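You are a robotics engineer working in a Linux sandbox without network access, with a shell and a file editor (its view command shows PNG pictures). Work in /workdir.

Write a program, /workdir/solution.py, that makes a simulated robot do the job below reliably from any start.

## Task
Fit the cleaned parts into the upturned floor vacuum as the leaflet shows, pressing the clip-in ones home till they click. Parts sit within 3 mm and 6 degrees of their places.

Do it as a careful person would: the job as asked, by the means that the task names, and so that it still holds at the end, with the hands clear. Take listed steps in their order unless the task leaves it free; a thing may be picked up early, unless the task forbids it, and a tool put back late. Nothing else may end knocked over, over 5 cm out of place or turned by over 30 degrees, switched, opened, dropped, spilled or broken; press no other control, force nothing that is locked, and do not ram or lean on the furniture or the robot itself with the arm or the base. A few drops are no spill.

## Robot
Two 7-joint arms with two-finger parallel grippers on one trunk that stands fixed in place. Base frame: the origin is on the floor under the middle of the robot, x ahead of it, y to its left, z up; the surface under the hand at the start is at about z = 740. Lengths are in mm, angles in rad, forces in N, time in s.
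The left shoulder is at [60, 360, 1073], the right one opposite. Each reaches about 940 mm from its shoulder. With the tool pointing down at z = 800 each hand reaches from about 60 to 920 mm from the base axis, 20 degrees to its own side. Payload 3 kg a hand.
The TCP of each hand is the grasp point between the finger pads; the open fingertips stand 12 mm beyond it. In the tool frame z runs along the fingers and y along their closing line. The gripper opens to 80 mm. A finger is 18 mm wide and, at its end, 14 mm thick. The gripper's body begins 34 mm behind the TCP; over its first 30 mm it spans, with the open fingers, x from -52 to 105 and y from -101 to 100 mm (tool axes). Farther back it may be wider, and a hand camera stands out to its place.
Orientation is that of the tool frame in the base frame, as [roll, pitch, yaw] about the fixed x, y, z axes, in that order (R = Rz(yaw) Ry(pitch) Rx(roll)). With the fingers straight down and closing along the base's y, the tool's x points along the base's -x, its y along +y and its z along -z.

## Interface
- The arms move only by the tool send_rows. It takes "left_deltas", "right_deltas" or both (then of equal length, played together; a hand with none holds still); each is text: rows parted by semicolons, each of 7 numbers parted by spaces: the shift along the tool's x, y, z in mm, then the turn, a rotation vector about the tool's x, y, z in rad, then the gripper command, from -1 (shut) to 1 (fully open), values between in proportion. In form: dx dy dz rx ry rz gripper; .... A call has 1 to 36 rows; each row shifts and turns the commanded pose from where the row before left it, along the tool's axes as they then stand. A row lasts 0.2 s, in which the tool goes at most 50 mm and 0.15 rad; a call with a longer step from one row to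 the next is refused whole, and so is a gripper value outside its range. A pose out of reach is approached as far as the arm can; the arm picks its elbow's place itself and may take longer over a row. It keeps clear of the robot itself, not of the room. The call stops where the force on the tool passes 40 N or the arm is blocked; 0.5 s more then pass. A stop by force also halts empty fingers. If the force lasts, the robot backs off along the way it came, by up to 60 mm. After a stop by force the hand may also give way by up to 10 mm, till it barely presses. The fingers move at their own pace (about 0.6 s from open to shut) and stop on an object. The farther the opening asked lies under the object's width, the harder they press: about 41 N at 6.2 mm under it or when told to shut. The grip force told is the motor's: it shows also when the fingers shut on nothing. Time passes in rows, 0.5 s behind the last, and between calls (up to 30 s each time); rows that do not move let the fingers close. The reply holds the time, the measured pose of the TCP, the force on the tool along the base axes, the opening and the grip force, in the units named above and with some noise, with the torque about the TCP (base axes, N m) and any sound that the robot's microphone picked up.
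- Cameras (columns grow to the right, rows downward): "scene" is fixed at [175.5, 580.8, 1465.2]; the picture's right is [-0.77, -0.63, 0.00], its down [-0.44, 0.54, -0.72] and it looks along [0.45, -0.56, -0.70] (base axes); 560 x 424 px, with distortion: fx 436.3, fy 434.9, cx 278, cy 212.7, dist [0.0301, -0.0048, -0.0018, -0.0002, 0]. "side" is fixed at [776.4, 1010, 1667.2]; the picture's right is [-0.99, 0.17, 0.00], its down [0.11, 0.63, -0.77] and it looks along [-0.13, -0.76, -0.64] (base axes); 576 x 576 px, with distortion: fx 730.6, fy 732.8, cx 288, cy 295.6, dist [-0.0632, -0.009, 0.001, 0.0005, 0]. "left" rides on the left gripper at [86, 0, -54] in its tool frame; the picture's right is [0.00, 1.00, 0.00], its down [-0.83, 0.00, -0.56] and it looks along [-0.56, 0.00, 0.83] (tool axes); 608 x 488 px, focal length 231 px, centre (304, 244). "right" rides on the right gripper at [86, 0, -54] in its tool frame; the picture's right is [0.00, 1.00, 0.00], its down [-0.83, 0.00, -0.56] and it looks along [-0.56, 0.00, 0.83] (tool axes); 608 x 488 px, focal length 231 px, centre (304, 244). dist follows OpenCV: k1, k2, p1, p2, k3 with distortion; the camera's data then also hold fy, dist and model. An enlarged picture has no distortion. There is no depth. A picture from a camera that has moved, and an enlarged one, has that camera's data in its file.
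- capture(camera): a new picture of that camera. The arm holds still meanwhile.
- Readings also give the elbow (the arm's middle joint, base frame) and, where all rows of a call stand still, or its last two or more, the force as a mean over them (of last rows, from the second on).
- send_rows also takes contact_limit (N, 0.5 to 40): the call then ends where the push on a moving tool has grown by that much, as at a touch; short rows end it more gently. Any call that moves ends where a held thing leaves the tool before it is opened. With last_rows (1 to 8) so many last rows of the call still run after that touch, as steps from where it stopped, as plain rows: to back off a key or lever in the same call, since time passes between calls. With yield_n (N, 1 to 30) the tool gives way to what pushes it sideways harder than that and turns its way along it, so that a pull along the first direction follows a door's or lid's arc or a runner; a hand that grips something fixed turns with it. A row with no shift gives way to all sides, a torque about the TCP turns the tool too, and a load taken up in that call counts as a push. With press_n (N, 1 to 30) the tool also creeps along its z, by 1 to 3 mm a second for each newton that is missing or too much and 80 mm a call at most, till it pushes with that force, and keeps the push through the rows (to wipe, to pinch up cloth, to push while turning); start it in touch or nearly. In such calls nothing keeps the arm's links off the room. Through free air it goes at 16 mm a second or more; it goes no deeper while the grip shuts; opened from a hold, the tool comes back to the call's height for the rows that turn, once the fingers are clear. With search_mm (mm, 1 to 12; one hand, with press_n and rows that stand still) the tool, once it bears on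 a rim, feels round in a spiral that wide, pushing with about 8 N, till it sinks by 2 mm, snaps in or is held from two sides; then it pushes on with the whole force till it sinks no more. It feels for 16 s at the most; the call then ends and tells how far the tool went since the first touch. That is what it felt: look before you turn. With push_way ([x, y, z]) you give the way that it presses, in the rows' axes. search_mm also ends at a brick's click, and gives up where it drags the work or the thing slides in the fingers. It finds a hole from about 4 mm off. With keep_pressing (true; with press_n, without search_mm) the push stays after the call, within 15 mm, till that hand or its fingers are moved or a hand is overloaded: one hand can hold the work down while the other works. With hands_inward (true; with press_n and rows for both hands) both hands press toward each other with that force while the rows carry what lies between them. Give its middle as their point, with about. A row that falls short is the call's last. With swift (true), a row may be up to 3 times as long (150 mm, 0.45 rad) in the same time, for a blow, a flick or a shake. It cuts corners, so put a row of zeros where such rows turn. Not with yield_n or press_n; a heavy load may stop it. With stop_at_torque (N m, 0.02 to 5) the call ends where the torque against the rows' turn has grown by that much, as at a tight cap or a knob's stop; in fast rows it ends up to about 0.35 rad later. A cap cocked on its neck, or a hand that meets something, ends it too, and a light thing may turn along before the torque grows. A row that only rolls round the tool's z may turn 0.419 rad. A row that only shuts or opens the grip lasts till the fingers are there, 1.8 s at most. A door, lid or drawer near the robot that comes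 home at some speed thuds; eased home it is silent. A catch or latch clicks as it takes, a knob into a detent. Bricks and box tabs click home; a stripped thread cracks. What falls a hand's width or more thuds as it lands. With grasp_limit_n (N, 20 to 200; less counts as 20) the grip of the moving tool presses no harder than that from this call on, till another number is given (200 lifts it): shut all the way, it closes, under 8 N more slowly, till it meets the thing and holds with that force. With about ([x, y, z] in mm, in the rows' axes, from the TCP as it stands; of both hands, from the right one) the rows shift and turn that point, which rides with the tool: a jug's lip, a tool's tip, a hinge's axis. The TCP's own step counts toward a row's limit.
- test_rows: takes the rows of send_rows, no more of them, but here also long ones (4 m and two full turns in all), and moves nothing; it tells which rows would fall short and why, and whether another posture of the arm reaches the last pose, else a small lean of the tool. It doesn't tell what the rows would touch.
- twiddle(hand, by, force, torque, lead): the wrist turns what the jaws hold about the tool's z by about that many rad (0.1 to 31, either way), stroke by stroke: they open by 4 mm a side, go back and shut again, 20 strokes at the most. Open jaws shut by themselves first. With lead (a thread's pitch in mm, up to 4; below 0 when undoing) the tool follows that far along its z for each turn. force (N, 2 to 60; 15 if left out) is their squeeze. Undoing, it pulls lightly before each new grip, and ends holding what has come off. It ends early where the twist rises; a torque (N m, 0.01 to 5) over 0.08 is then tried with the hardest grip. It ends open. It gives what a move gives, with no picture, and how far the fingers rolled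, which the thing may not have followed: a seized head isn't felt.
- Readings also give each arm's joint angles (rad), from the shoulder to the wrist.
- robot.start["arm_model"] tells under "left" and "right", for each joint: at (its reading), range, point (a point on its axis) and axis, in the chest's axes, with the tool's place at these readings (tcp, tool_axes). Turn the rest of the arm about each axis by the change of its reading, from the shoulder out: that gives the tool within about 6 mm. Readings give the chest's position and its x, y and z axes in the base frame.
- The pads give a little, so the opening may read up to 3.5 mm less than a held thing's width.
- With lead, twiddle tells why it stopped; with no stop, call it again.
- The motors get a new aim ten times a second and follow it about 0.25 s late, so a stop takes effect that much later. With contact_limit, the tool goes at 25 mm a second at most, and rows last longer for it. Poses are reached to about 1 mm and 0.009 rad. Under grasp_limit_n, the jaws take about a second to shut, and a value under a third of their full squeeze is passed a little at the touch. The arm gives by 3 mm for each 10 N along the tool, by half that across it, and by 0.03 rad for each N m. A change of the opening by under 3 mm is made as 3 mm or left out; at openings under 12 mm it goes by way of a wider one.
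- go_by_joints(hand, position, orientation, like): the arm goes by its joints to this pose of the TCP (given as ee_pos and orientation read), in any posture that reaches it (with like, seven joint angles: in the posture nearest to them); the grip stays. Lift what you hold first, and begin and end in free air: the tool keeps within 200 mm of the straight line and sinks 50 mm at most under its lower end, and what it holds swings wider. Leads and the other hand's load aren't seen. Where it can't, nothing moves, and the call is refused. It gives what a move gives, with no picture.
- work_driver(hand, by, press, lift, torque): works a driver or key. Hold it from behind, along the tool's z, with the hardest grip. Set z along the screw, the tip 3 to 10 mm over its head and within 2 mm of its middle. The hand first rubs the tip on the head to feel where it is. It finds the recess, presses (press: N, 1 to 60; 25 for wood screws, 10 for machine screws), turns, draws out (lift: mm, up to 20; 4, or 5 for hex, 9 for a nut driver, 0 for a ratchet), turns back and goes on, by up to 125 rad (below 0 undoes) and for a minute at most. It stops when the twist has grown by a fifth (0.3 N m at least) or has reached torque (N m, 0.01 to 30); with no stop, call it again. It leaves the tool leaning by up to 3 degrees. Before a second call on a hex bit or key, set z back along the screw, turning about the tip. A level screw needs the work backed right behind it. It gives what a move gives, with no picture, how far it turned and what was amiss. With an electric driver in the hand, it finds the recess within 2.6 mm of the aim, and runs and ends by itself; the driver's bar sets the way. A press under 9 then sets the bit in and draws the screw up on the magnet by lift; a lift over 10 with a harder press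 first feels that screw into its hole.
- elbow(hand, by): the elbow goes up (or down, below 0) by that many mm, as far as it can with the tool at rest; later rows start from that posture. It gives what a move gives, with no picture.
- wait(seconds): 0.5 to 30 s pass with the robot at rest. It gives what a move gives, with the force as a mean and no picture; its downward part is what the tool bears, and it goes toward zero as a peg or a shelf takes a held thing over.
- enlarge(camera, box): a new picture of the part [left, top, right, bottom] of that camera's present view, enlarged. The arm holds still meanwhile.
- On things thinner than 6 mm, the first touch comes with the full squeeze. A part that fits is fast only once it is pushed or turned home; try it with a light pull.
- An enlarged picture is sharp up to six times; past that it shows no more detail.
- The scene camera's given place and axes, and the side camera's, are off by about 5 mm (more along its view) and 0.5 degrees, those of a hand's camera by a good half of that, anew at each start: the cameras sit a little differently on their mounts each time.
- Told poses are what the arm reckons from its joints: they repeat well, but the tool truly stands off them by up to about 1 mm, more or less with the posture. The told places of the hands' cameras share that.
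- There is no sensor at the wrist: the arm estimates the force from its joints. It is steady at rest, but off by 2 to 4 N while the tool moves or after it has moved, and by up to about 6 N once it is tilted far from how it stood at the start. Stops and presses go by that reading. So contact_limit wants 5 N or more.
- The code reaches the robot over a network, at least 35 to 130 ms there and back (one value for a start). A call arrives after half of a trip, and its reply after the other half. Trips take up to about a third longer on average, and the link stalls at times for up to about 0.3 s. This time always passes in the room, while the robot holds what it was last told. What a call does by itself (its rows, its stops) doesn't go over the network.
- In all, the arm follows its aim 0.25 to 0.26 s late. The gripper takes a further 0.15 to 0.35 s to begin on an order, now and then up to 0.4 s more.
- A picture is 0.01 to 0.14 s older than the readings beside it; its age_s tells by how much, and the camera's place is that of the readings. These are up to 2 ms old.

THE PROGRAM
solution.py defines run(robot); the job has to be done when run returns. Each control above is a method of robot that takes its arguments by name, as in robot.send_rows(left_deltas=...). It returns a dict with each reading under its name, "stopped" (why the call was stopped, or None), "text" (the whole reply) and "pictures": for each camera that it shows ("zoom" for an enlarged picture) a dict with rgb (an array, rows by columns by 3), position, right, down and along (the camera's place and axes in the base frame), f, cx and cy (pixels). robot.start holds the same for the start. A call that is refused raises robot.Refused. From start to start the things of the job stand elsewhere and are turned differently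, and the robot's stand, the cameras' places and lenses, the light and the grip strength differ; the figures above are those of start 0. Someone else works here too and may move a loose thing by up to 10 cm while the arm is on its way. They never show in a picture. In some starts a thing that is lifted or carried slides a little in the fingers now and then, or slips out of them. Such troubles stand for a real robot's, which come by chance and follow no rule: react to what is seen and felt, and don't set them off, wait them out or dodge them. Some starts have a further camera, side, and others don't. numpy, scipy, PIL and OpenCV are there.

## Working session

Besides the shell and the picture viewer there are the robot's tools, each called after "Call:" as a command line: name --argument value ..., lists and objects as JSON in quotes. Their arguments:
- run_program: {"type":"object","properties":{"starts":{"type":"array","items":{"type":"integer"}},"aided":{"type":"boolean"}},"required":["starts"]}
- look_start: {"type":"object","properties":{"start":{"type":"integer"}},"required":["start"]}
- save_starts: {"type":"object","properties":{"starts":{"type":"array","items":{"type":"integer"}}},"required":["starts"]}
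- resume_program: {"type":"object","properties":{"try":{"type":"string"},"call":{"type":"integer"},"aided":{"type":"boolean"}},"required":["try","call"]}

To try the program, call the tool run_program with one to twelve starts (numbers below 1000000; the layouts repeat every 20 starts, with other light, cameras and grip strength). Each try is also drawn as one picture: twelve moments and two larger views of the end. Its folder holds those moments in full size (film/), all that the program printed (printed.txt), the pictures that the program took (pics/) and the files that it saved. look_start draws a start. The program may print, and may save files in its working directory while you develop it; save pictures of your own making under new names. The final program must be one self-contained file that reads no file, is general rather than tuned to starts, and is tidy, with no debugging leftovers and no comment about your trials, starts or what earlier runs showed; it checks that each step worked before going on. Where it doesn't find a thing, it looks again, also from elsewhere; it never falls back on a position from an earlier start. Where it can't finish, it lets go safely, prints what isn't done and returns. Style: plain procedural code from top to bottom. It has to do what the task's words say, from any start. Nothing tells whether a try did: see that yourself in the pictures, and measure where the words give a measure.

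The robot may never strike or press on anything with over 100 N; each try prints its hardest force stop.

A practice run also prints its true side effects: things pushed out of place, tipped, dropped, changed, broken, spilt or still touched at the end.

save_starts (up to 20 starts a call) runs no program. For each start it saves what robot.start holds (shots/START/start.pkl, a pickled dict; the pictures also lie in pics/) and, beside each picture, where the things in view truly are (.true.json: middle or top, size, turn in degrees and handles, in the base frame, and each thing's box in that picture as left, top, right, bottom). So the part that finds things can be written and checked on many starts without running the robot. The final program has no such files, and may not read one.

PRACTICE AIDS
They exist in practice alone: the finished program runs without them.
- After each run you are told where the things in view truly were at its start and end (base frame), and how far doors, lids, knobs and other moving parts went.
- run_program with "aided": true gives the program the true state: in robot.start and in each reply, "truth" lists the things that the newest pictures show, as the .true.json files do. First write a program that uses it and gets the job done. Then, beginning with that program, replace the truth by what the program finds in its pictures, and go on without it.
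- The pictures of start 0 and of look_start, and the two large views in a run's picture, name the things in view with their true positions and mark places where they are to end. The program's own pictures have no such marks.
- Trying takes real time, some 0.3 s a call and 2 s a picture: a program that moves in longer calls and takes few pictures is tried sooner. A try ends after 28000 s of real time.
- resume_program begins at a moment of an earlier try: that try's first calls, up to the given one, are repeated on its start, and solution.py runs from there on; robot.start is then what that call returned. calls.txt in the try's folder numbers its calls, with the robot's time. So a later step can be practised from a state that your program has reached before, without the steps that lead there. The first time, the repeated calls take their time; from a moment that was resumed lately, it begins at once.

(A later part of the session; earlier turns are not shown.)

```bash
cd /workdir; cat src/f_job.py
```

```text
# ---------------------------------------------------------------- getting about and looking round

STATIONS = ((330, 420), (320, 180), (500, 270), (630, 110), (650, 380), (480, 540))
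SIDE = {"left": 1, "right": -1}
TOUCH = 8


def way_to(hand, before, goal, maps, load=None):
    """The poses `before`, continued by the best route to the goal that the arm can follow; or None."""
    start = before[-1] if before else tool_of(hand)
    return next((before + way for way in routes(hand, start, goal, maps, load) if in_reach(hand, before + way)), None)


def travel(hand, goal, maps=None, load=None):
    """Takes the hand to a pose over the things on the table. Returns whether it got there."""
    way = way_to(hand, [], goal, maps or height_maps(), load)
    if not way:
        return False
    leaning = goal[2, 2] > -0.88 and angle_between(tool_of(hand), goal) > 25
    for leg in (way[:2], way[2:3], way[3:4], way[4:]) if leaning else (way,):
        if move(hand, *leg, step=45 if load is None else 25):
            return False
        usual = keep_elbow_up(hand)
    note("FLIPPED" * (not usual))  #DEV
    return (usual or goal[2, 2] < -0.95) and np.linalg.norm(tool_of(hand)[:3, 3] - goal[:3, 3]) < 25


def park(hand):
    goal = shift(*(S["shoulder"][hand] + [190, SIDE[hand] * 340, 60])) @ turn("z", SIDE[hand] * 30) @ DOWN
    if not travel(hand, goal):
        move(hand, raised(tool_of(hand), max(0, goal[2, 3] - tool_of(hand)[2, 3])))
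        note("BY JOINTS")  #DEV
        call("go_by_joints", hand=hand, position=list(goal[:3, 3]),
             orientation=list(Rotation.from_matrix(goal[:3, :3]).as_euler("xyz")), like=S["home"][hand])


def use(hand):
    if S["active"] != hand:
        park(S["active"])
    S["active"] = hand


def both_hands():
    return sorted(HANDS, key=lambda hand: hand != S["active"])


def viewpoint(hand, target, distance, yaw, slant):
    """The tool's pose at which its camera looks at a point from the given distance, slant degrees off the vertical."""
    camera = shift(*target) @ turn("z", yaw) @ turn("y", -slant) @ shift(z=distance) @ turn("x", 180) @ turn("z", -90)
    return camera @ inverse(CAMERA_ON_TOOL)


def go_above(hand, x, y):
    use(hand)
    return travel(hand, viewpoint(hand, (x, y, S["table"] + 400), 0, 0, 10 + (x - 300) / 18))


def calibrate(hand, views):
    """Finds how the camera truly sits on the hand, and how this arm reckons, from views of the chassis."""
    use(hand)
    chassis, centre = S["chassis"], S["chassis"][:3, 3]
    azimuth, far = heading(centre - S["shoulder"][hand]), len(views)
    for swing, slant, distance in ((0, 48, 300), (-60, 30, 200), (0, 16, 310), (60, 30, 200)):
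        if travel(hand, viewpoint(hand, centre, distance, azimuth + swing, slant)):
            views.append(look(hand, apply(chassis, lathe((CHASSIS_RADIUS + 8, 0)))))
    q, support, _ = fit_outline(views, chassis_outline, lambda q, view: (chassis @ nudge(q[:6]), view["told"] @ nudge(q[6:])),
                                [8, 8, 5, .2, .2, 4, 3, 3, 3, .4, .4, .4], (7, 5, 3, 2, 1.2, 1))
    note("calibrated", hand, len(views), q, support, six(chassis @ nudge(q[:6])))  #DEV
    if support > 0.55 and len(views) > far + 1:
        if not S["calibrated"]:
            S["chassis"] = chassis @ nudge(q[:6])
            S["table"] = S["chassis"][2, 3] - DECK_HEIGHT
        S["mount"][hand], S["offset"][hand] = nudge(q[6:]), S["chassis"] @ inverse(chassis @ nudge(q[:6]))
        S["calibrated"].add(hand)


def look_closer(thing):
    """Checks a doubtful sighting on an enlarged picture from above it."""
    x, y = thing["pose"][:2, 3]
    hand = "left" if y > 0 else "right"
    if go_above(hand, np.clip(x - 100, 320, 660), np.clip(y, -500, 500)):
        view = look(hand, np.vstack(pieces_at(thing["kind"], thing["pose"])))
        thing["pose"], thing["sure"] = refined([view], thing["kind"], thing["pose"])
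        note("closer", thing["kind"], thing["pose"][:3, 3], thing["sure"])  #DEV


def missing_kinds():
    kinds = [step[0] for step in STEPS]
    for thing in S["things"]:
        kinds.remove(thing["kind"])
    return kinds


def find_parts(views):
    """Adds to the known things the missing ones that the views show on the table."""
    found = [thing for kind in sorted(set(missing_kinds())) for thing in sightings(views, kind, cv2.dilate(S["mat"], disc(100)))]
    for thing in sorted(found, key=lambda thing: -thing["sure"]):
        own = footprint(pieces_at(thing["kind"], thing["pose"]))
        if thing["kind"] in missing_kinds() and np.sum(own & footprint(others())) < 0.2 * own.sum():
            if 0.03 < thing["sure"] < 0.25:
                look_closer(thing)
            if thing["sure"] > 0.18:
                S["things"].append(thing)


def best_sighting(views, kind, near):
    """The surest pose at which the views show a lost part near a point, however it may lie."""
    found = sightings(views, kind, footprint([near + lathe((150, 0))]))
    ground = known_heights() + 200 * np.float32((S["clutter"] > 90) | S["leaflet"] | (PLAN[..., 0] < S["front"]))
    found += tumbled_sightings(views, kind, tumbled_guesses(views, kind, near, ground) + free_seats(kind)[:4])
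    twins = [middle_of(kind, pose_of(thing)) for thing in S["things"] if thing["kind"] == kind]
    found = [thing for thing in found if all(np.linalg.norm(middle_of(kind, thing["pose"]) - twin) > 15 for twin in twins)]
    S["found"] = found = sorted(found, key=lambda t: -t["sure"])  #DEV
    note("again", kind, len(views), [(round(float(t["sure"]), 2), "astray" in t) for t in found[:3]], describe(found[0]) if found else "")  #DEV
    return max(found, key=lambda thing: thing["sure"], default={"sure": 0})


def views_round(target, radius):
    """Views from several sides of all that lies this near to a point."""
    maps, views = height_maps(), []
    for hand in sorted(HANDS, key=lambda hand: np.linalg.norm(S["shoulder"][hand] - target) + 80 * (hand != S["active"])):
        way = (target - S["shoulder"][hand]) * [1, 1, 0]
        azimuth, aim = heading(way), target - unit(way) * max(0, np.linalg.norm(way) - 700)
        for swing, slant in ((0, 4), (-75, 30), (0, 38), (75, 30), (-40, 22), (40, 22)):
            if len(views) < 4:
                use(hand)
                if travel(hand, lifted_clear(hand, viewpoint(hand, aim, 130 + radius, azimuth + swing, slant), maps), maps):
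                    views.append(look(hand, target + lathe((radius, -30), (radius, 30))))
    return views


def find_again(kind, near):
    """Looks for a lost part near a point, and again more closely at what may be it. Returns whether it is found."""
    for radius in (150, 100):
        near = np.r_[near[:2], S["table"] + 40]
        views = views_round(near, radius)
        note("near", kind, near)  #DEV
        best = best_sighting(views, kind, near) if len(views) > 1 else {"sure": 0}
        if not 0.05 < best["sure"] < 0.45:
            break
        near = middle_of(kind, best["pose"])
    if best["sure"] > 0.19:
        S["things"].append(best)
    return best["sure"] > 0.19


def lose(thing, point):
    """Forgets the pose of a part that isn't as expected, and looks for it anew."""
    S["things"] = [other for other in S["things"] if other is not thing]
    S["last"][thing["kind"]] = point
    S["stale"] = S["stale"] or not find_again(thing["kind"], point)


def find_lost():
    """Looks closely for lost parts, which may have tumbled: where they seem to be, on the chassis, and where they were."""
    for kind, last in S["last"].items():
        doubtful = [thing for thing in S["things"] if thing["kind"] == kind and "seat" not in thing and thing["sure"] < 0.55]
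        S["things"] = [thing for thing in S["things"] if not any(thing is other for other in doubtful)]
        for near in [middle_of(kind, thing["pose"]) for thing in doubtful] + [S["chassis"][:3, 3], last]:
            if kind in missing_kinds():
                find_again(kind, near)


def survey():
    """Looks over the whole table and finds the chassis, the loose parts and all that is in the way."""
    S["clutter"] = np.full(MAP_CELLS, 300, np.float32)
    S["things"] = [thing for thing in S["things"] if "seat" in thing]
    aside = np.array([0, -35, 35])[[S["surveys"] % 3, -S["surveys"] % 3]]
    S["surveys"] += 1
    views = [look(hand) for hand in both_hands() for x, y in STATIONS + aside if go_above(hand, x, SIDE[hand] * y)]
    S["mat"] = find_mat(views)
    chassis = find_chassis(views)
    if chassis is None:
        return
    S["chassis"] = chassis
    for hand in both_hands():
        if hand not in S["calibrated"]:
            calibrate(hand, [view for view in views if view["hand"] == hand])
    if len(S["calibrated"]) == len(HANDS):
        find_parts(views)
        S["clutter"], S["stale"] = map_clutter(views), False
        if S["last"]:
            find_lost()
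            S["clutter"] = map_clutter(views)
    note("survey", six(S["chassis"]), " ".join(f"{t['kind']}:{t['sure']:.2f}@{t['pose'][0, 3]:.0f},{t['pose'][1, 3]:.0f}" for t in S["things"] if "seat" not in t), "MISSING" * bool(missing_kinds()), missing_kinds())  #DEV


# ---------------------------------------------------------------- handling a part

def look_at(hand, kind, pose):
    return look(hand, np.vstack(pieces_at(kind, pose)))


def holding(hand, grasp):
    return max(grasp["width"] - 5, 0.8) < gap_of(hand) < grasp["width"] + 4


def let_go(hand, grasp):
    set_opening(hand, opening_for(grasp, 3))
    move(hand, raised(tool_of(hand), 70))


def overlook(tool, kind, pose):
    """A pose with the tool's orientation from which its camera looks steeply down on a part."""
    slant, length = np.clip(np.arcsin(tool[2, 0]), 0.28, 0.7), np.ptp(outline_points(kind), axis=0).max()
    eye = middle_of(kind, pose) - (110 + length / 2) * tool[:3, :3] @ [-np.sin(slant), 0, np.cos(slant)]
    return shift(*(eye - apply(tool, CAMERA_ON_TOOL[:3, 3]))) @ tool


def last_look(thing, hand, grasp, maps):
    """Makes a part's pose exact from close by. Returns whether it lies where the grasp was planned for."""
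    kind, expected = thing["kind"], thing["pose"]
    tool = expected @ grasp["pose"]
    if not any(travel(hand, lifted_clear(hand, pose, maps), maps)
               for pose in (overlook(tool, kind, expected), raised(tool, 70))):
        return False
    pose, sure = refined([look_at(hand, kind, expected)], kind, expected, "astray" in thing)
    note("last look", kind, pose[:3, 3] - expected[:3, 3], angle_between(expected, pose), sure)  #DEV
    if sure < (0.12 if S["failed"] or apart(kind, pose, expected) < 3.5 else 0.25):
        lose(thing, middle_of(kind, expected))
        return False
    thing["pose"] = pose
    return apart(kind, pose, expected) < 6


def pick(plan):
    """Takes hold of a part and lifts it, noting how it lies in the hand. Returns whether that has worked."""
    thing, hand, grasp = plan["thing"], plan["hand"], plan["grasp"]
    set_opening(hand, opening_for(grasp, 5))
    if not last_look(thing, hand, grasp, height_maps()):
        return False
    kind, pose = thing["kind"], thing["pose"]
    tool = pose @ grasp["pose"]
    tool = raised(tool, shortfall(tool, grasp, height_maps(thing)) * ("astray" in thing))
    before = shift(*(20 * unit([0, 0, 1] - tool[2, 1] * tool[:3, 1]))) @ tool
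    if not travel(hand, raised(before, 25)):
        return False
    if not move(hand, before, contact_limit=TOUCH):
        lower(hand, tool)
    if np.linalg.norm((tool_of(hand) - tool)[:3, 3]) < 3:
        set_opening(hand, 0)
        call("send_rows", **deltas(hand, [np.zeros(6)] * 2))
    if S["opening"][hand] == 0 and holding(hand, grasp):
        view = look_at(hand, kind, pose)
        off = inverse(tool) @ view["tool"]
        held = inverse(tool @ shift(off[0, 3], 0, off[2, 3])) @ pose
        ways = np.array([view["tool"][:3, :3].T @ unit(np.cross(view["tool"][:3, 1], [0, 0, 1])), [0, 1, 0]])
        q, support, _ = fit_outline([view], outline_of(kind), lambda q, view: (view["tool"] @ shift(*(q @ ways)) @ held, camera_of(view)),
                                    [1.5, 1], (4, 2.5, 1.5, 1))
        note("gripped", kind, gap_of(hand), six(off), "pushed", q, support)  #DEV
        if support > 0.1:
            plan["held"] = shift(*(q * [abs(q[0]) > 1.2, 1] * (support > 0.25) @ ways)) @ held
            plan["traced"] = traced_outline(view, kind, view["tool"] @ plan["held"])
            if not move(hand, raised(tool, 25), contact_limit=12):
                return True
    note("pick failed", gap_of(hand))  #DEV
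    let_go(hand, grasp)
    lose(thing, middle_of(kind, pose))
    return False


def check_hold(plan):
    """Compares the held part with its look when gripped, for it may have slid. Returns whether its pose is known."""
    hand, kind, (points, *rest) = plan["hand"], plan["thing"]["kind"], plan["traced"]
    view = look_at(hand, kind, tool_of(hand) @ plan["held"])
    spin = 2.5 if kind == "brush" else 0.25  # a round hub can roll between the pads

    def matched(slack, reaches, x=0, z=0, pitch=0):
        start = np.array([x, 0, z, 0, pitch, 0])
        q, support, _ = fit_outline([view], lambda *_: plan["traced"],
                                    lambda q, view: (view["tool"] @ nudge(start + q), camera_of(view)), slack + [spin], reaches)
        return start + q, support

    still = matched([.25, .3, .25, .2, .3], (3, 2, 1.2) if kind == "brush" else (2, 1.2))
    slid = matched([4, .4, 4, .3, 5], (7, 5, 3, 2, 1.2))
    if max(still[1], slid[1]) < 0.4:
        starts = (0, 8, 0), (0, 3, 12), (0, 3, -12), (6, 3, 0), (-6, 3, 0)
        slid = max([slid] + [matched([4, .4, 4, .3, 5], (5, 3, 2, 1.2), *start) for start in starts], key=lambda fit: fit[1])
    q, support = slid if slid[1] > still[1] + 0.17 else still
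    note("held", plan["thing"]["kind"], "still", still[0][[0, 1, 2, 5]], still[1], "slid", slid[0][[0, 1, 2, 4]], slid[1], "SLID" * (q is slid[0]), "gap", gap_of(hand))  #DEV
    if support > 0.25:
        plan["held"], plan["traced"] = nudge(q) @ plan["held"], (apply(nudge(q), points), *rest)
    return support > 0.25


def follow_chassis(hand, hiding):
    """Fits the chassis anew as this hand's camera sees it. Returns whether it is still in its place."""
    pose, support, _ = fit_pose([look(hand)], "chassis", S["chassis"], [3, 3, 1, .2, .2, 1], (4, 3, 2, 1.2, 1), hiding)
    note("chassis", six(inverse(S["chassis"]) @ pose), support)  #DEV
    if support > 0.45:
        S["chassis"] = pose
    return support > 0.45


def down_of(hand):
    return (-tool_of(hand)[2, :3]).tolist()


def bear_down(hand, force, **search):
    """Presses straight down; with search_mm it feels its way off a rim and returns whether it has sunk in."""
    reply = call("send_rows", **deltas(hand, [np.zeros(6)] * 8), press_n=force, push_way=down_of(hand), **search)
    return "sank" in str(reply["stopped"])


def hover(hand, goal):
    """Brings the tool to a pose more exactly than one move does."""
< truncated lines 309-311 >
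...urn


def lower(hand, goal):
    """Goes down to a pose or till something is touched; the joints' friction alone may end the first try."""
    if "changed" in str(move(hand, goal, contact_limit=TOUCH)) and tool_of(hand)[2, 3] - goal[2, 3] > 6:
        move(hand, goal, contact_limit=TOUCH)


def lay_down(plan, goal):
    """Lays the held part on the table. Returns whether it lies there."""
    thing, hand, grasp = plan["thing"], plan["hand"], plan["grasp"]
    load = apply(plan["held"], outline_points(thing["kind"]))
    if not travel(hand, raised(goal @ inverse(plan["held"]), 86), height_maps(thing), load) or not holding(hand, grasp):
        return False
    check_hold(plan)
    tool = goal @ inverse(plan["held"])
    lower(hand, raised(tool, -0.5))
    note("laid", thing["kind"], (tool_of(hand) - tool)[:3, 3])  #DEV
    if tool_of(hand)[2, 3] - tool[2, 3] > 10:
        S["stale"] = holding(hand, grasp)
        return False
    if goal is not thing["pose"]:
        thing.pop("astray", None)
    thing.update(pose=goal, shifted=thing.get("shifted", 0) + 1)
    return holding(hand, grasp)


def dip_roller(plan, tool, outward):
    """Leans a roller on its slot's outer wall and tips its far end down past the divider, so that it can't roll as it drops."""
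    hand, along = plan["hand"], inverse(plan["held"])[0, 3]
    height = tool_of(hand)[2, 3] - tool[2, 3]
    tool = raised(shift(*(2.4 * outward)) @ tool, height)
    move(hand, tool, step=1.3)
    slope = min(max(height - 7, 0) / (73 + abs(along)), 2.8 / max(73 - abs(along), 1))
    tip = shift(along, 0, 14) @ turn("y", -np.sign(along) * np.degrees(slope)) @ shift(-along, 0, -14)
    note("outward", (tool_of(hand) - tool)[:3, 3], S["now"][hand + "_ft_force"], "dip", np.degrees(slope))  #DEV
    plain = tool_of(hand) @ plan["held"]
    move(hand, plain @ tip @ inverse(plan["held"]), contact_limit=2 * TOUCH)


def insert(plan, goal):
    """Brings the held part down into a seat. Returns whether it is there."""
    thing, hand, grasp, kind = plan["thing"], plan["hand"], plan["grasp"], plan["thing"]["kind"]
    entry, seat = ENTRY[kind], inverse(S["chassis"]) @ goal
    outward = OUTWARD.get(kind, 0) * S["chassis"][:3, 1]
    for _ in range(4):
        load = apply(plan["held"], outline_points(kind))
        if not travel(hand, raised(goal @ inverse(plan["held"]), entry + 28), height_maps(thing), load):
            return False
        if not holding(hand, grasp) or not check_hold(plan):
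            return False
        if not follow_chassis(hand, others(thing) + pieces_at(kind, tool_of(hand) @ plan["held"])):
            S["stale"] = True
            return False
        goal = S["chassis"] @ seat
        tool = shift(*(-0.6 * outward)) @ goal @ inverse(plan["held"])
        short = shortfall(tool, grasp, height_maps(thing))
        if short > MOST_FALL[kind] + 2:
            return False
        move(hand, raised(tool, entry + 14))
        hover(hand, raised(tool, entry + 3))
        move(hand, raised(tool, short - 0.5), contact_limit=TOUCH)
        enough = min(short + 3, max(entry - 2, 2.2, short + 1.5))
        note("down", kind, "short", short, (tool_of(hand) - tool)[:3, 3], "enough", enough)  #DEV
        if holding(hand, grasp) and tool_of(hand)[2, 3] - tool[2, 3] > enough and not (S["snaps"] or kind in OUTWARD):
            enough += 2 * (bear_down(hand, 9, search_mm=4) and kind != "lid")
            note("felt", kind, (tool_of(hand) - tool)[:3, 3])  #DEV
        if not holding(hand, grasp):
            return False
        height = tool_of(hand)[2, 3] - tool[2, 3]
        if height <= max(enough, thing.get("wrong way", 0) - 1.2) or S["snaps"]:
            if kind in OUTWARD:
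                dip_roller(plan, tool, outward)
            if kind == "brush":
                # It spins freely on its post till it has clicked, so it is pressed while the fingers still hold it.
                bear_down(hand, 30)
            thing.pop("astray", None)
            thing["seat"] = seat
            return True
        move(hand, raised(tool_of(hand), entry + 15), contact_limit=20)
        if kind == "lid":
            # The slot for the cup's divider is hidden under the lid, so the other way round is tried next.
            plan["held"], thing["pose"] = plan["held"] @ turn("z", 180), thing["pose"] @ turn("z", 180)
            thing["wrong way"] = min(height, 6.5)
            if grasp_cost(hand, dict(grasp, pose=inverse(plan["held"])), goal, height_maps(thing), MOST_FALL[kind] + 2) > 50:
                return False
    return False


def transfer(plan):
    """Picks a part up and puts it where the plan says, or else back. Returns whether the plan was met."""
    thing, hand = plan["thing"], plan["hand"]
    if not pick(plan):
        return False
    S["snaps"] = 0
    done = (insert if plan["seated"] else lay_down)(plan, plan["goal"])
    placed = done or holding(hand, plan["grasp"]) and lay_down(plan, thing["pose"])
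    if not placed and holding(hand, plan["grasp"]):
        lower(hand, raised(tool_of(hand), S["table"] - tool_of(hand)[2, 3]))
    where = middle_of(thing["kind"], tool_of(hand) @ plan["held"])
    let_go(hand, plan["grasp"])
    if not placed or "tip" in plan:
        note("LOST", thing["kind"], where)  #DEV
        lose(thing, where)
    return done


def drag(plan):
    """Draws a part over the table under the fingertips. Returns whether the hand went all the way."""
    thing, hand = plan["thing"], plan["hand"]
    way = shift(*(plan["goal"] - thing["pose"])[:3, 3])
    set_opening(hand, 0)
    if not last_look(thing, hand, plan["grasp"], height_maps()):
        return False
    tool = thing["pose"] @ plan["grasp"]["pose"]
    if not travel(hand, raised(tool, 30)):
        return False
    move(hand, raised(tool, 1), contact_limit=TOUCH)
    bear_down(hand, 7)
    stopped = move(hand, way @ tool_of(hand), step=4, press_n=7, push_way=down_of(hand))
    note("dragged", way[:3, 3], tool_of(hand)[:3, 3] - tool[:3, 3], stopped)  #DEV
    move(hand, raised(tool_of(hand), 50))
    thing["pose"] = way @ thing["pose"]
    return not stopped


def press_at(hand, kind, tool):
    """Presses a part down with the fingertips, harder and harder till it clicks. Returns how far it stands proud."""
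    def proud():
        note("pressed", kind, tool_of(hand)[:3, 3] - tool[:3, 3], S["now"][hand + "_ft_force"], S["snaps"])  #DEV
        return tool_of(hand)[2, 3] - tool[2, 3]

    move(hand, raised(tool, ENTRY[kind] + 5))
    move(hand, raised(tool, 4), contact_limit=TOUCH)
    bear_down(hand, 10)
    if proud() > 4.5 and kind not in CLIP_IN and kind not in OUTWARD:
        bear_down(hand, 15, search_mm=3)
    for stage in range(4):
        height = proud()
        if kind not in CLIP_IN or S["snaps"] or height > 4 and stage > 1:
            return height
        move(hand, raised(tool, height + 4))
        move(hand, raised(tool, height - 1), contact_limit=TOUCH)
        if stage < 2:
            bear_down(hand, 30 if height < 4 else 15, **({"search_mm": 3} if stage or height > 4 else {}))
        else:
            note("pushed clip", kind)  #DEV
            move(hand, raised(tool_of(hand), -23 if stage == 2 else -19), step=8 if stage == 2 else 20)
    return proud()


def go_over(presses, pose, maps):
    """Takes a hand over a part for one of these presses. Returns the tool's pose for it, or None."""
    for hand in (*both_hands(), S["active"]):
        use(hand)
        set_opening(hand, presses[0]["width"])
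        for press in sorted(presses, key=lambda press: grasp_cost(hand, press, pose, maps, 20)
                            + angle_between(pose @ press["pose"], tool_of(hand)) / 90):
            if travel(hand, raised(pose @ press["pose"], 45)):
                return pose @ press["pose"]
    return None


def press_home(thing):
    """Feels whether a part lies in its seat and presses a clip-in one till it clicks. Returns whether it is home."""
    kind, pose, maps = thing["kind"], pose_of(thing), height_maps(thing)
    spots, heights = PRESSES[kind], {}
    for index in [*range(len(spots)), *range(len(spots) - 1)]:
        tool = go_over(spots[index], pose, maps) if heights.get(index, np.inf) >= 4.5 else None
        if tool is not None:
            heights[index] = press_at(S["active"], kind, tool)
            move(S["active"], raised(tool, 50))
    if heights and all(-3 < height < 4.5 for height in heights.values()) and (S["snaps"] or kind not in CLIP_IN):
        # A part that is home shows how far the fingertips truly reach.
        S["longer"][S["active"]] += 0.4 * np.clip(min(heights.values()) - 0.6, -1.5, 1.5)
        return True
    note("NOT HOME", kind)  #DEV
    lose(thing, middle_of(kind, pose))
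    return False


# ---------------------------------------------------------------- the job

def free_seats(kind):
    """The poses in which a part of this kind may end."""
    seated = [thing for thing in S["things"] if "seat" in thing]
    frames = {"chassis": S["chassis"], **{thing["kind"]: pose_of(thing) for thing in seated}}
    seats = [frames[base] @ shift(*place) @ turn("z", 360 * k / turns)
             for name, base, place, turns in STEPS if name == kind and base in frames for k in range(turns)]
    return [seat for seat in seats if all(np.linalg.norm((seat - pose_of(thing))[:3, 3]) > 5 for thing in seated)]


def workable(plans):
    """The easiest of the plans that the arm can follow from end to end, or None."""
    barred = []
    for plan in sorted(plans, key=lambda plan: plan["cost"]):
        hand, thing, grip = plan["hand"], plan["thing"], plan["grasp"]["pose"]
        tools = thing["pose"] @ grip, plan["goal"] @ grip
        if len(barred) > 11 or any(hand == other and alike(tool, pose, 40) for tool in tools for other, pose in barred):
            continue
        use(hand)
        way = way_to(hand, [], tools[0], height_maps())
        if way and way_to(hand, way, tools[1], height_maps(thing), apply(inverse(grip), outline_points(thing["kind"]))):
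            return plan
        barred.append((hand, tools[1] if way else tools[0]))
        note("out of reach", hand, six(grip @ DOWN), bool(way))  #DEV
    return None


def make_room(thing, loose):
    """A move that takes away a neighbour that keeps the hand from a part."""
    near = [other for other in loose if other is not thing and np.linalg.norm((other["pose"] - thing["pose"])[:2, 3]) < 170]
    eases = {id(other): ease_of_taking(other, height_maps(other)) + 20 * other.get("shifted", 0) for other in near}
    good_enough = min(ease_of_taking(thing, height_maps(thing, *near)) + 6, ease_of_taking(thing, height_maps(thing)) - 3)
    for other in sorted(near, key=lambda other: -eases[id(other)]):
        rest = [kept for kept in near if kept is not other]
        if ease_of_taking(thing, height_maps(thing, *rest)) <= good_enough:
            near = rest
    if not ease_of_taking(thing, height_maps(thing, *near)) <= good_enough < np.inf or any(eases[id(other)] > 39 for other in near):
        return None
    spots = free_spots(height_maps(), thing["pose"][:3, 3], 190)
    return workable([plan for other in near for plan in transfers(other, [], spots)])


def next_move(kind):
    """The next move toward a seat: straight there, to a stopover for a new grasp, or a step that makes room for the hand."""
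    loose, seats = [thing for thing in S["things"] if "seat" not in thing], free_seats(kind)
    wanted = [thing for thing in loose if thing["kind"] == kind]
    wanted = [thing for thing in wanted if "astray" in thing] or wanted
    plan = workable([plan for thing in wanted for plan in transfers(thing, seats) if plan["cost"] < 16])
    plan = plan or workable([plan for thing in wanted
                             for plan in transfers(thing, seats, free_spots(height_maps(thing), thing["pose"][:3, 3]))])
    for thing in wanted:
        plan = plan or (workable(tippings(thing)) if tilt_of(kind, thing["pose"]) > 40 else make_room(thing, loose))
    return plan or workable([plan for thing in wanted for plan in drags(thing)])


def lies_in_seat(kind):
    """A part that has ended in a free seat without being known to, now entered as seated; or None."""
    for thing in S["things"]:
        for seat in free_seats(kind) if thing["kind"] == kind and "seat" not in thing else []:
            if apart(kind, thing["pose"], seat) < 5:
                thing["seat"] = inverse(S["chassis"]) @ seat
                return thing
    return None


def fit(kind):
    """Brings one part home, looking round again whenever things aren't as expected. Returns whether it is home."""
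    S["failed"], S["snaps"], pressed, idle = [], 0, 0, 0
    for _ in range(16):
        if S["stale"]:
            survey()
        thing = lies_in_seat(kind) if pressed < 2 else None
        lost = kind in S["last"] and kind in missing_kinds()
        plan = None if thing or lost or S["stale"] else next_move(kind)
        if plan:
            note("=====", plan["thing"]["kind"], plan["hand"], six(plan["grasp"]["pose"] @ DOWN), plan["goal"][:3, 3], plan["seated"], plan["cost"], "DRAG" * ("drag" in plan), "TIP" * ("tip" in plan))  #DEV
            pressed = 0
            if not (drag(plan) if "drag" in plan else transfer(plan)):
                S["failed"].append((plan["hand"], plan["grasp"]["pose"]))
            elif plan["seated"]:
                thing = plan["thing"]
        elif not thing:
            note("NO PLAN", kind)  #DEV
            S["stale"], idle = True, idle + 1
            if idle > 3:
                break
        if thing:
            pressed += 1
            if press_home(thing):
                return True
    return False


def set_up(robot):
    S.clear()
    S.update(robot=robot, now=robot.start, opening=dict.fromkeys(HANDS, 80.0), mount=dict.fromkeys(HANDS, np.eye(4)),
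             offset=dict.fromkeys(HANDS, np.eye(4)), bias=dict.fromkeys(HANDS, np.zeros(3)), longer=dict.fromkeys(HANDS, 0.0),
             balance={}, lens={}, shoulder={}, home={}, calibrated=set(), things=[], failed=[], snaps=0, surveys=0, last={},
             stale=True, table=740.0, chassis=np.eye(4), clutter=np.full(MAP_CELLS, 300, np.float32),
             leaflet=np.zeros(MAP_CELLS, bool), active="right")
    for hand in HANDS:
        joint = robot.start["arm_model"][hand]["point"][1]
        S["shoulder"][hand] = np.array(robot.start["chest position"]) + joint @ np.array(robot.start["chest axes"])
        S["home"][hand] = list(robot.start[hand + "_joint angles"])
        view = make_view(robot.start["pictures"][hand], hand, gap_of(hand))
        S["lens"][hand] = {"f": view["f"], "centre": view["centre"], "size": np.array(view["rgb"].shape[1::-1])}
    use("left")


def run(robot):
    set_up(robot)
    done = 0
    while done < len(STEPS) and fit(STEPS[done][0]):
        done += 1
    park(S["active"])
    print("All parts are fitted." if done == len(STEPS) else "Not fitted: " + ", ".join(step[0] for step in STEPS[done:]))
```

```bash
cd /workdir; cat tmp/v.py; cat tmp/tr.py | head -40; sed -n 712,740p runs/038_start199/calls.txt | cut -c1-200; ls runs/038_start199/pics | tail -22
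```

```text
# usage: v.py run call call ...   -> sheet of recorded pictures
exec(open('/workdir/dev/rv.py').read())
ims=[]
args=sys.argv[1:]
for a in args:
    if '_start' in a: R=load(a); continue
    r=at(R,int(a)); v=getview(r); ims.append(picture(v,label=r['call']))
sheet(ims,3 if len(ims)>4 else 2,0.85 if len(ims)>4 else 1)
# true track of a kind through an aided run, with what the program believed
exec(open('/workdir/dev/rv.py').read())
R=load(sys.argv[1]); kinds=sys.argv[2].split(','); lo=int(sys.argv[3]) if len(sys.argv)>3 else 0; last=None
for r in R:
    if r['call']<lo: continue
    st=pickle.loads(r['state']); S.update(st)
    T=sorted((NAMES[u['name']][:2],*[int(round(x/2)*2) for x in u['centre']],int(u['tilt'])) for u in r['truth'] or [] if NAMES.get(u['name']) in kinds)
    B=sorted((t['kind'][:2],*middle_of(t['kind'],pose_of(t)).round().astype(int).tolist(),'S'*('seat' in t)+'A'*('astray' in t)) for t in st['things'] if t['kind'] in kinds)
    if (T and last and T!=last[0]) or not last or B!=last[1]:
        print(r['call'],'T',' '.join(','.join(map(str,t)) for t in T),'| B',' '.join(','.join(map(str,t)) for t in B)); last=(T or (last and last[0]),B)
712 1055.3 s send_rows
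713 1056.9 s send_rows
714 1057.8 s send_rows
715 1057.9 s enlarge
716 1059.8 s send_rows
717 1059.9 s test_rows
718 1065.1 s send_rows
719 1065.1 s enlarge
720 1065.3 s capture
721 1066.4 s send_rows
722 1067.6 s send_rows
723 1068.5 s send_rows
724 1069.5 s send_rows
725 1070.5 s send_rows
726 1071.5 s send_rows
727 1075.7 s send_rows
728 1077.8 s send_rows
729 1080.0 s send_rows
730 1081.2 s send_rows
731 1082.6 s send_rows
732 1082.7 s test_rows
733 1084.5 s send_rows
734 1085.4 s send_rows
735 1086.5 s send_rows
736 1088.7 s send_rows
737 1089.8 s send_rows
738 1090.1 s test_rows
739 1090.3 s test_rows
740 1092.1 s send_rows
716_zoom.json
716_zoom.png
726_zoom.json
726_zoom.png
727_left.json
727_left.png
760_zoom.json
760_zoom.png
768_zoom.json
768_zoom.png
772_zoom.json
772_zoom.png
773_right.json
773_right.png
796_zoom.json
796_zoom.png
803_zoom.json
803_zoom.png
808_zoom.json
808_zoom.png
809_right.json
809_right.png
```

```bash
cd /workdir; cat src/b_vision.py
```

```text
# ---------------------------------------------------------------- pictures

HUES = {"blue": (138, 20, 0.5), "teal": (179, 16, 0.25), "green": (214, 17, 0.5), "yellow": (279, 22, 0.5),
        "orange": (326, 18, 0.45), "red": (357, 15, 0.45)}
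MAT_CHROMA = np.array([-0.24, 0.20])


def ramp(value, low, high):
    return np.clip((value - low) / (high - low), 0, 1)


def log_colour(rgb):
    """Chroma (log red/green, log blue/green) and log brightness."""
    log = np.log(cv2.GaussianBlur(rgb.astype(np.float32), (0, 0), 0.8) + 4)
    return log[..., [0, 2]] - log[..., 1:2], log.mean(axis=2)


def colour_maps(chroma, light):
    """How surely each pixel has each colour; light is the log brightness over the mat's."""
    strength = np.linalg.norm(chroma, axis=2)
    hue = np.degrees(np.arctan2(chroma[..., 1], chroma[..., 0]))
    maps = {name: ramp(strength, least - 0.1, least + 0.1) * ramp(abs((hue - mid + 180) % 360 - 180), span + 5, span - 5)
            for name, (mid, span, least) in HUES.items()}
    plain = ramp(strength, 0.22, 0.12)
    maps["black"] = np.maximum(plain * ramp(light, 0.05, -0.3), ramp(strength, 0.5, 0.3) * ramp(light, -1.2, -1.7))
    maps["white"] = plain * ramp(light, -0.5, 0.1) * ramp(chroma[..., 1], -0.125, -0.055)
    maps["steel"] = plain
    maps["mat"] = ramp(np.linalg.norm(chroma - MAT_CHROMA, axis=2), 0.18, 0.1)
    return {name: np.round(255 * image).astype(np.uint8) for name, image in maps.items()}


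def share_of(view, colour):
    return view["colours"][colour] / np.float32(255)


def make_view(picture, hand, gap):
    """A picture with its colours sorted out; the mat sets the white balance, or till then the gripper's grey body."""
    chroma, light = log_colour(picture["rgb"])
    cast, level = S["balance"].get(hand) or (np.median(chroma[-30:], axis=(0, 1)), 4.55)
    mat = np.linalg.norm(chroma - cast - MAT_CHROMA, axis=2) < 0.12
    if mat.mean() > 0.08:
        if hand not in S["balance"]:
            cast = np.median(chroma[mat], axis=0) - MAT_CHROMA
        level = np.percentile(light[mat], 60)
        S["balance"][hand] = cast, level
    told = shift(*picture["position"])
    told[:3, :3] = Rotation.from_matrix(np.c_[picture["right"], picture["down"], picture["along"]]).as_matrix()
    tool = S["offset"][hand] @ told @ inverse(CAMERA_ON_TOOL) @ shift(z=S["longer"][hand])
    chroma, light = chroma - np.float32(cast), light - np.float32(level)
    view = {"rgb": picture["rgb"], "chroma": chroma, "light": light, "colours": colour_maps(chroma, light),
            "hand": hand, "tool": tool, "told": told, "f": picture["f"], "centre": np.array([picture["cx"], picture["cy"]]) - 0.5}
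    view["open"] = cv2.erode(1 - silhouette(view, hand_pieces(tool, gap)), np.ones((7, 7)), borderValue=0)
    return view


def camera_of(view):
    return S["offset"][view["hand"]] @ view["told"] @ S["mount"][view["hand"]]


def project(view, points, camera=None):
    seen = apply(inverse(camera_of(view) if camera is None else camera), points)
    return seen[..., :2] / np.maximum(seen[..., 2:], 5) * view["f"] + view["centre"]


def pixels_per_mm(view, point):
    return view["f"] / max(apply(inverse(camera_of(view)), point)[2], 20)


def sample(image, pixels, outside=0):
    pixels = pixels.astype(np.float32)
    return cv2.remap(image, pixels[..., 0], pixels[..., 1], cv2.INTER_LINEAR, borderValue=outside)


def fill(image, pixels, value):
    hull = cv2.convexHull(np.round(np.clip(pixels, -5000, 5000) * 8).astype(np.int32))
    cv2.fillConvexPoly(image, hull, value, shift=3)


def silhouette(view, pieces):
    mask = np.zeros(view["rgb"].shape[:2], np.uint8)
    for piece in pieces:
        fill(mask, project(view, piece), 1)
    return mask


def hand_pieces(tool, gap):
    pieces = [block(0, 0, 46, 210, -100, -33)]
    for side in (-1, 1):
        pieces += [block(0, side * (gap / 2 + 7), 20, 15, -11, 12),
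                   np.vstack([block(0, side * (gap / 2 + 9), 21, 14, -11, -10),
                              block(0, side * (gap / 2 + 17), 24, 21, -38, -25)])]
    return [apply(tool, piece) for piece in pieces]


def open_pixels(view, hiding=()):
    """1 where neither the hand itself nor one of the given convex pieces covers the picture."""
    return view["open"] & cv2.erode(1 - silhouette(view, hiding), np.ones((5, 5))) if len(hiding) else view["open"]


def under_deck(view, points):
    """Whether the chassis' deck hides each point from the camera."""
    eye, points = (apply(inverse(S["chassis"]), p) for p in (camera_of(view)[:3, 3], points))
    x, y, _ = np.moveaxis(eye + (points - eye) * (eye[2] + 2) / np.maximum(eye[2] - points[..., 2:], 1), -1, 0)
    hidden = (points[..., 2] < -3) & (np.hypot(x, y) < CHASSIS_RADIUS)
    for middle_x, middle_y, length, width, _, floor in POCKETS:
        hidden &= (abs(x - middle_x) > length / 2) | (abs(y - middle_y) > width / 2) | (floor > -10)
    return hidden


def pieces_at(kind, pose):
    return [apply(pose, corners) for _, corners in SHAPES[kind]]


# ---------------------------------------------------------------- fitting outlines to edges

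def part_outline(view, kind, pose):
    """Points on a part's silhouette (in its own frame), their outward normals in the picture and their colours."""
    shape = SHAPES[kind]
    drawn = [project(view, corners).astype(np.float32) for corners in pieces_at(kind, pose)]
    spacing = max(3.0, 1.2 * pixels_per_mm(view, pose[:3, 3]))
    points, normals, colours = [], [], []
    for index, ((colour, corners), pixels) in enumerate(zip(shape, drawn)):
        a = cv2.convexHull(pixels, returnPoints=False)[:, 0]
        b = np.roll(a, -1)
        lengths = np.linalg.norm(pixels[b] - pixels[a], axis=1) + 1e-6
        ends = np.cumsum(lengths)
        run = np.arange(spacing / 2, ends[-1], max(spacing, ends[-1] / 400))
        i = np.searchsorted(ends, run)
        rest = ((ends[i] - run) / lengths[i])[:, None]
        way = (pixels[b[i]] - pixels[a[i]]) / lengths[i, None]
        normal = np.c_[way[:, 1], -way[:, 0]]
        normal *= np.sign(np.sum((pixels[a[i]] - pixels.mean(axis=0)) * normal, axis=1))[:, None]
        spot = corners[a[i]] * rest + corners[b[i]] * (1 - rest)
        free = np.ones(view["rgb"].shape[:2], np.uint8)
        for other in drawn[:index] + drawn[index + 1:]:
            fill(free, other, 0)
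        at = project(view, apply(pose, spot))
        if len(at):
            keep = (sample(free, np.stack([at, at + 3 * normal])).min(axis=0) > 0) & ~under_deck(view, apply(pose, spot))
            points += list(spot[keep])
            normals += list(normal[keep])
            colours += [colour] * int(np.sum(keep))
    return np.reshape(points, (-1, 3)), np.reshape(normals, (-1, 2)), np.array(colours)


def chassis_edges():
    """Points on the deck's rim and on its pockets' edges, with the way off the deck at each."""
    around = np.radians(np.arange(0, 360, 2.5))
    radial = np.c_[np.cos(around), np.sin(around), 0 * around]
    points, ways = [radial * CHASSIS_RADIUS, radial[::9] * 5.6 + [0, -113, 0]], [radial, -radial[::9]]
    for x, y, length, width, z, _ in POCKETS:
        for side in (-1, 1):
            for across, reach, span in (([1, 0, 0], length, width), ([0, 1, 0], width, length)):
                along = np.outer(np.arange(3 - span / 2, span / 2 - 2, 4), [across[1], across[0], 0])
                points.append([x, y, z] + side * reach / 2 * np.array(across) + along)
                ways.append(np.tile(-side * np.array(across), (len(along), 1)))
    points, ways = np.vstack(points), np.vstack(ways)
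    notch = (abs(points[:, 0]) < 17) & (abs(abs(points[:, 1] + 64) - 16) < 1)
    return points[~notch], ways[~notch]


def chassis_outline(view, pose):
    points, ways = chassis_edges()
    at = project(view, apply(pose, points))
    along = project(view, apply(pose, points + 0.1 * np.cross(ways, [0, 0, 1]))) - at
    normals = np.c_[along[:, 1], -along[:, 0]] / (np.linalg.norm(along, axis=1)[:, None] + 1e-9)
    normals *= np.sign(np.sum((project(view, apply(pose, points + 0.1 * ways)) - at) * normals, axis=1))[:, None]
    return points, normals, np.full(len(points), "deck")


def find_edges(view, pixels, normals, colours, reach, band):
    """Along each normal, the offset (px) of the edge where the point's colour ends, and how clear it is."""
    steps = np.arange(-reach - band - 2, reach + band + 2.1, 0.5)
    line = pixels[:, None] + steps[:, None] * normals[:, None]
    sideways = np.c_[-normals[:, 1], normals[:, 0]][:, None]
    rgb = view["rgb"].astype(np.float32)
    profile = sum(sample(rgb, line + k * sideways) for k in (-1.5, 0, 1.5)) / 3
    slope = 2 * gaussian_filter1d(profile, 1.6, axis=1, order=1) / np.sqrt(profile.mean(axis=2, keepdims=True) + 20)
    if colours[0] == "deck":
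        steep, fits = -slope.mean(axis=2), 1.0
    else:
        member = np.zeros(line.shape[:2], np.float32)
        for colour in set(colours):
            member[colours == colour] = sample(share_of(view, colour), line[colours == colour])
        member = gaussian_filter1d(member, band, axis=1)
        fits = np.clip(np.roll(member, int(2 * band), axis=1) - np.roll(member, -int(2 * band), axis=1), 0, 1)
        fits += np.where(np.isin(colours, ("white", "steel")), 0.4, 0.15)[:, None]
        steep = np.linalg.norm(slope, axis=2) / np.sqrt(3)
    peak = (steep >= np.roll(steep, 1, axis=1)) & (steep > np.roll(steep, -1, axis=1)) & (abs(steps) <= reach)
    clear = peak * np.clip(steep, 0, None) / (abs(steep) + 0.6) * fits
    rows = np.arange(len(pixels))
    best = np.clip(np.argmax(clear * np.exp(-(steps / reach) ** 2), axis=1), 1, len(steps) - 2)
    before, top, after = (steep[rows, best + k] for k in (-1, 0, 1))
    between = np.clip((before - after) / np.minimum(before - 2 * top + after, -1e-6), -1, 1) / 4
    return steps[best] + between, clear[rows, best]


def outline_of(kind):
    return chassis_outline if kind == "chassis" else lambda view, pose: part_outline(view, kind, pose)


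def traced_outline(view, kind, pose):
    """A held part's outline just as this view shows it, in the tool's frame, for later views to be compared with."""
    points, normals, colours = part_outline(view, kind, pose)
    points, camera = apply(pose, points), camera_of(view)
    pixels, scale = project(view, points), pixels_per_mm(view, points.mean(axis=0))
    offsets, clear = find_edges(view, pixels, normals, colours, max(2.0, 1.5 * scale), max(1.5, 0.6 * scale))
    points += (offsets * apply(inverse(camera), points)[:, 2] / view["f"])[:, None] * (normals @ camera[:3, :2].T)
    keep = (clear > 0.2) & (sample(view["open"], pixels[None])[0] > 0)
    return apply(inverse(view["tool"]), points[keep]), normals[keep], colours[keep]


def fit_outline(views, outline, place, slack, reaches, hiding=()):
    """Finds the numbers q for which a thing's outline best lies on the edges in the views.

    place(q, view) gives the thing's pose and the camera's; slack says how far each number may stray from 0.
    Returns q, the share of the outline that has found an edge, and that share in the direction of q where it is least."""
    slack = np.r_[slack, 0.3]  # the last number lets the outline grow or shrink a little
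    q = np.zeros(len(slack))
    masks = [open_pixels(view, hiding) for view in views]
    for reach in reaches:
        marks = []
        for view, mask in zip(views, masks):
            pose, camera = place(q[:-1], view)
            points, normals, colours = outline(view, pose)
            if len(points) < 12:
                continue
            pixels = project(view, apply(pose, points), camera)
            seen = sample(mask, pixels[None])[0] > 0
            if seen.sum() < 12:
                continue
            scale = pixels_per_mm(view, apply(pose, points[seen]).mean(axis=0))
            offsets, clear = find_edges(view, pixels[seen], normals[seen], colours[seen],
                                        max(2.0, reach * scale), max(1.5, 0.6 * scale))
            marks.append((view, points[seen], normals[seen], pixels[seen] + offsets[:, None] * normals[seen], scale, clear))
        if not marks:
            return q[:-1], 0.0, 0.0

        def misses(numbers):
            rows = []
            for view, points, normals, edge, scale, _ in marks:
                pose, camera = place(numbers[:-1], view)
                rows.append(np.sum((project(view, apply(pose, points), camera) - edge) * normals, axis=1) / scale)
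            return np.concatenate(rows) + numbers[-1]

        clear = np.concatenate([mark[5] for mark in marks])
        grain = np.concatenate([np.full(len(mark[5]), 1 / mark[4]) for mark in marks])
        spread = np.maximum(reach / 4, 0.35 * grain)
        for _ in range(4):
            miss = misses(q)
            jacobian = np.stack([(misses(q + 0.01 * unit) - miss) / 0.01 for unit in np.eye(len(q))], axis=1)
            weight = clear / (1 + (miss / spread) ** 2) / (spread + 0.3) ** 2 / 4
            normal = jacobian.T @ (weight[:, None] * jacobian) + np.diag(slack ** -2)
            q = q - np.linalg.solve(normal, jacobian.T @ (weight * miss) + q / slack ** 2)
    found = (abs(misses(q)) < 0.5 + 0.6 * grain) & (clear > 0.15)
    got, wanted = (rows.T @ rows + np.diag(4 * slack ** -2) for rows in (jacobian[found], jacobian))
    S['grown'] = q[-1]  #DEV
    return q[:-1], float(found.mean()), float(np.linalg.eigvals(np.linalg.solve(wanted, got)).real.min())


def fit_pose(views, kind, pose, slack, reaches, hiding=()):
    """Refines a pose; slack is for shifts along and turns about the base's axes through the thing's middle."""
    middle = pose[:3, 3] if kind == "chassis" else np.vstack(pieces_at(kind, pose)).mean(axis=0)

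    def moved(q):
        return shift(*middle) @ nudge(q) @ shift(*-middle) @ pose

    q, *supports = fit_outline(views, outline_of(kind), lambda q, view: (moved(q), camera_of(view)), slack, reaches, hiding)
    return moved(q), *supports
```

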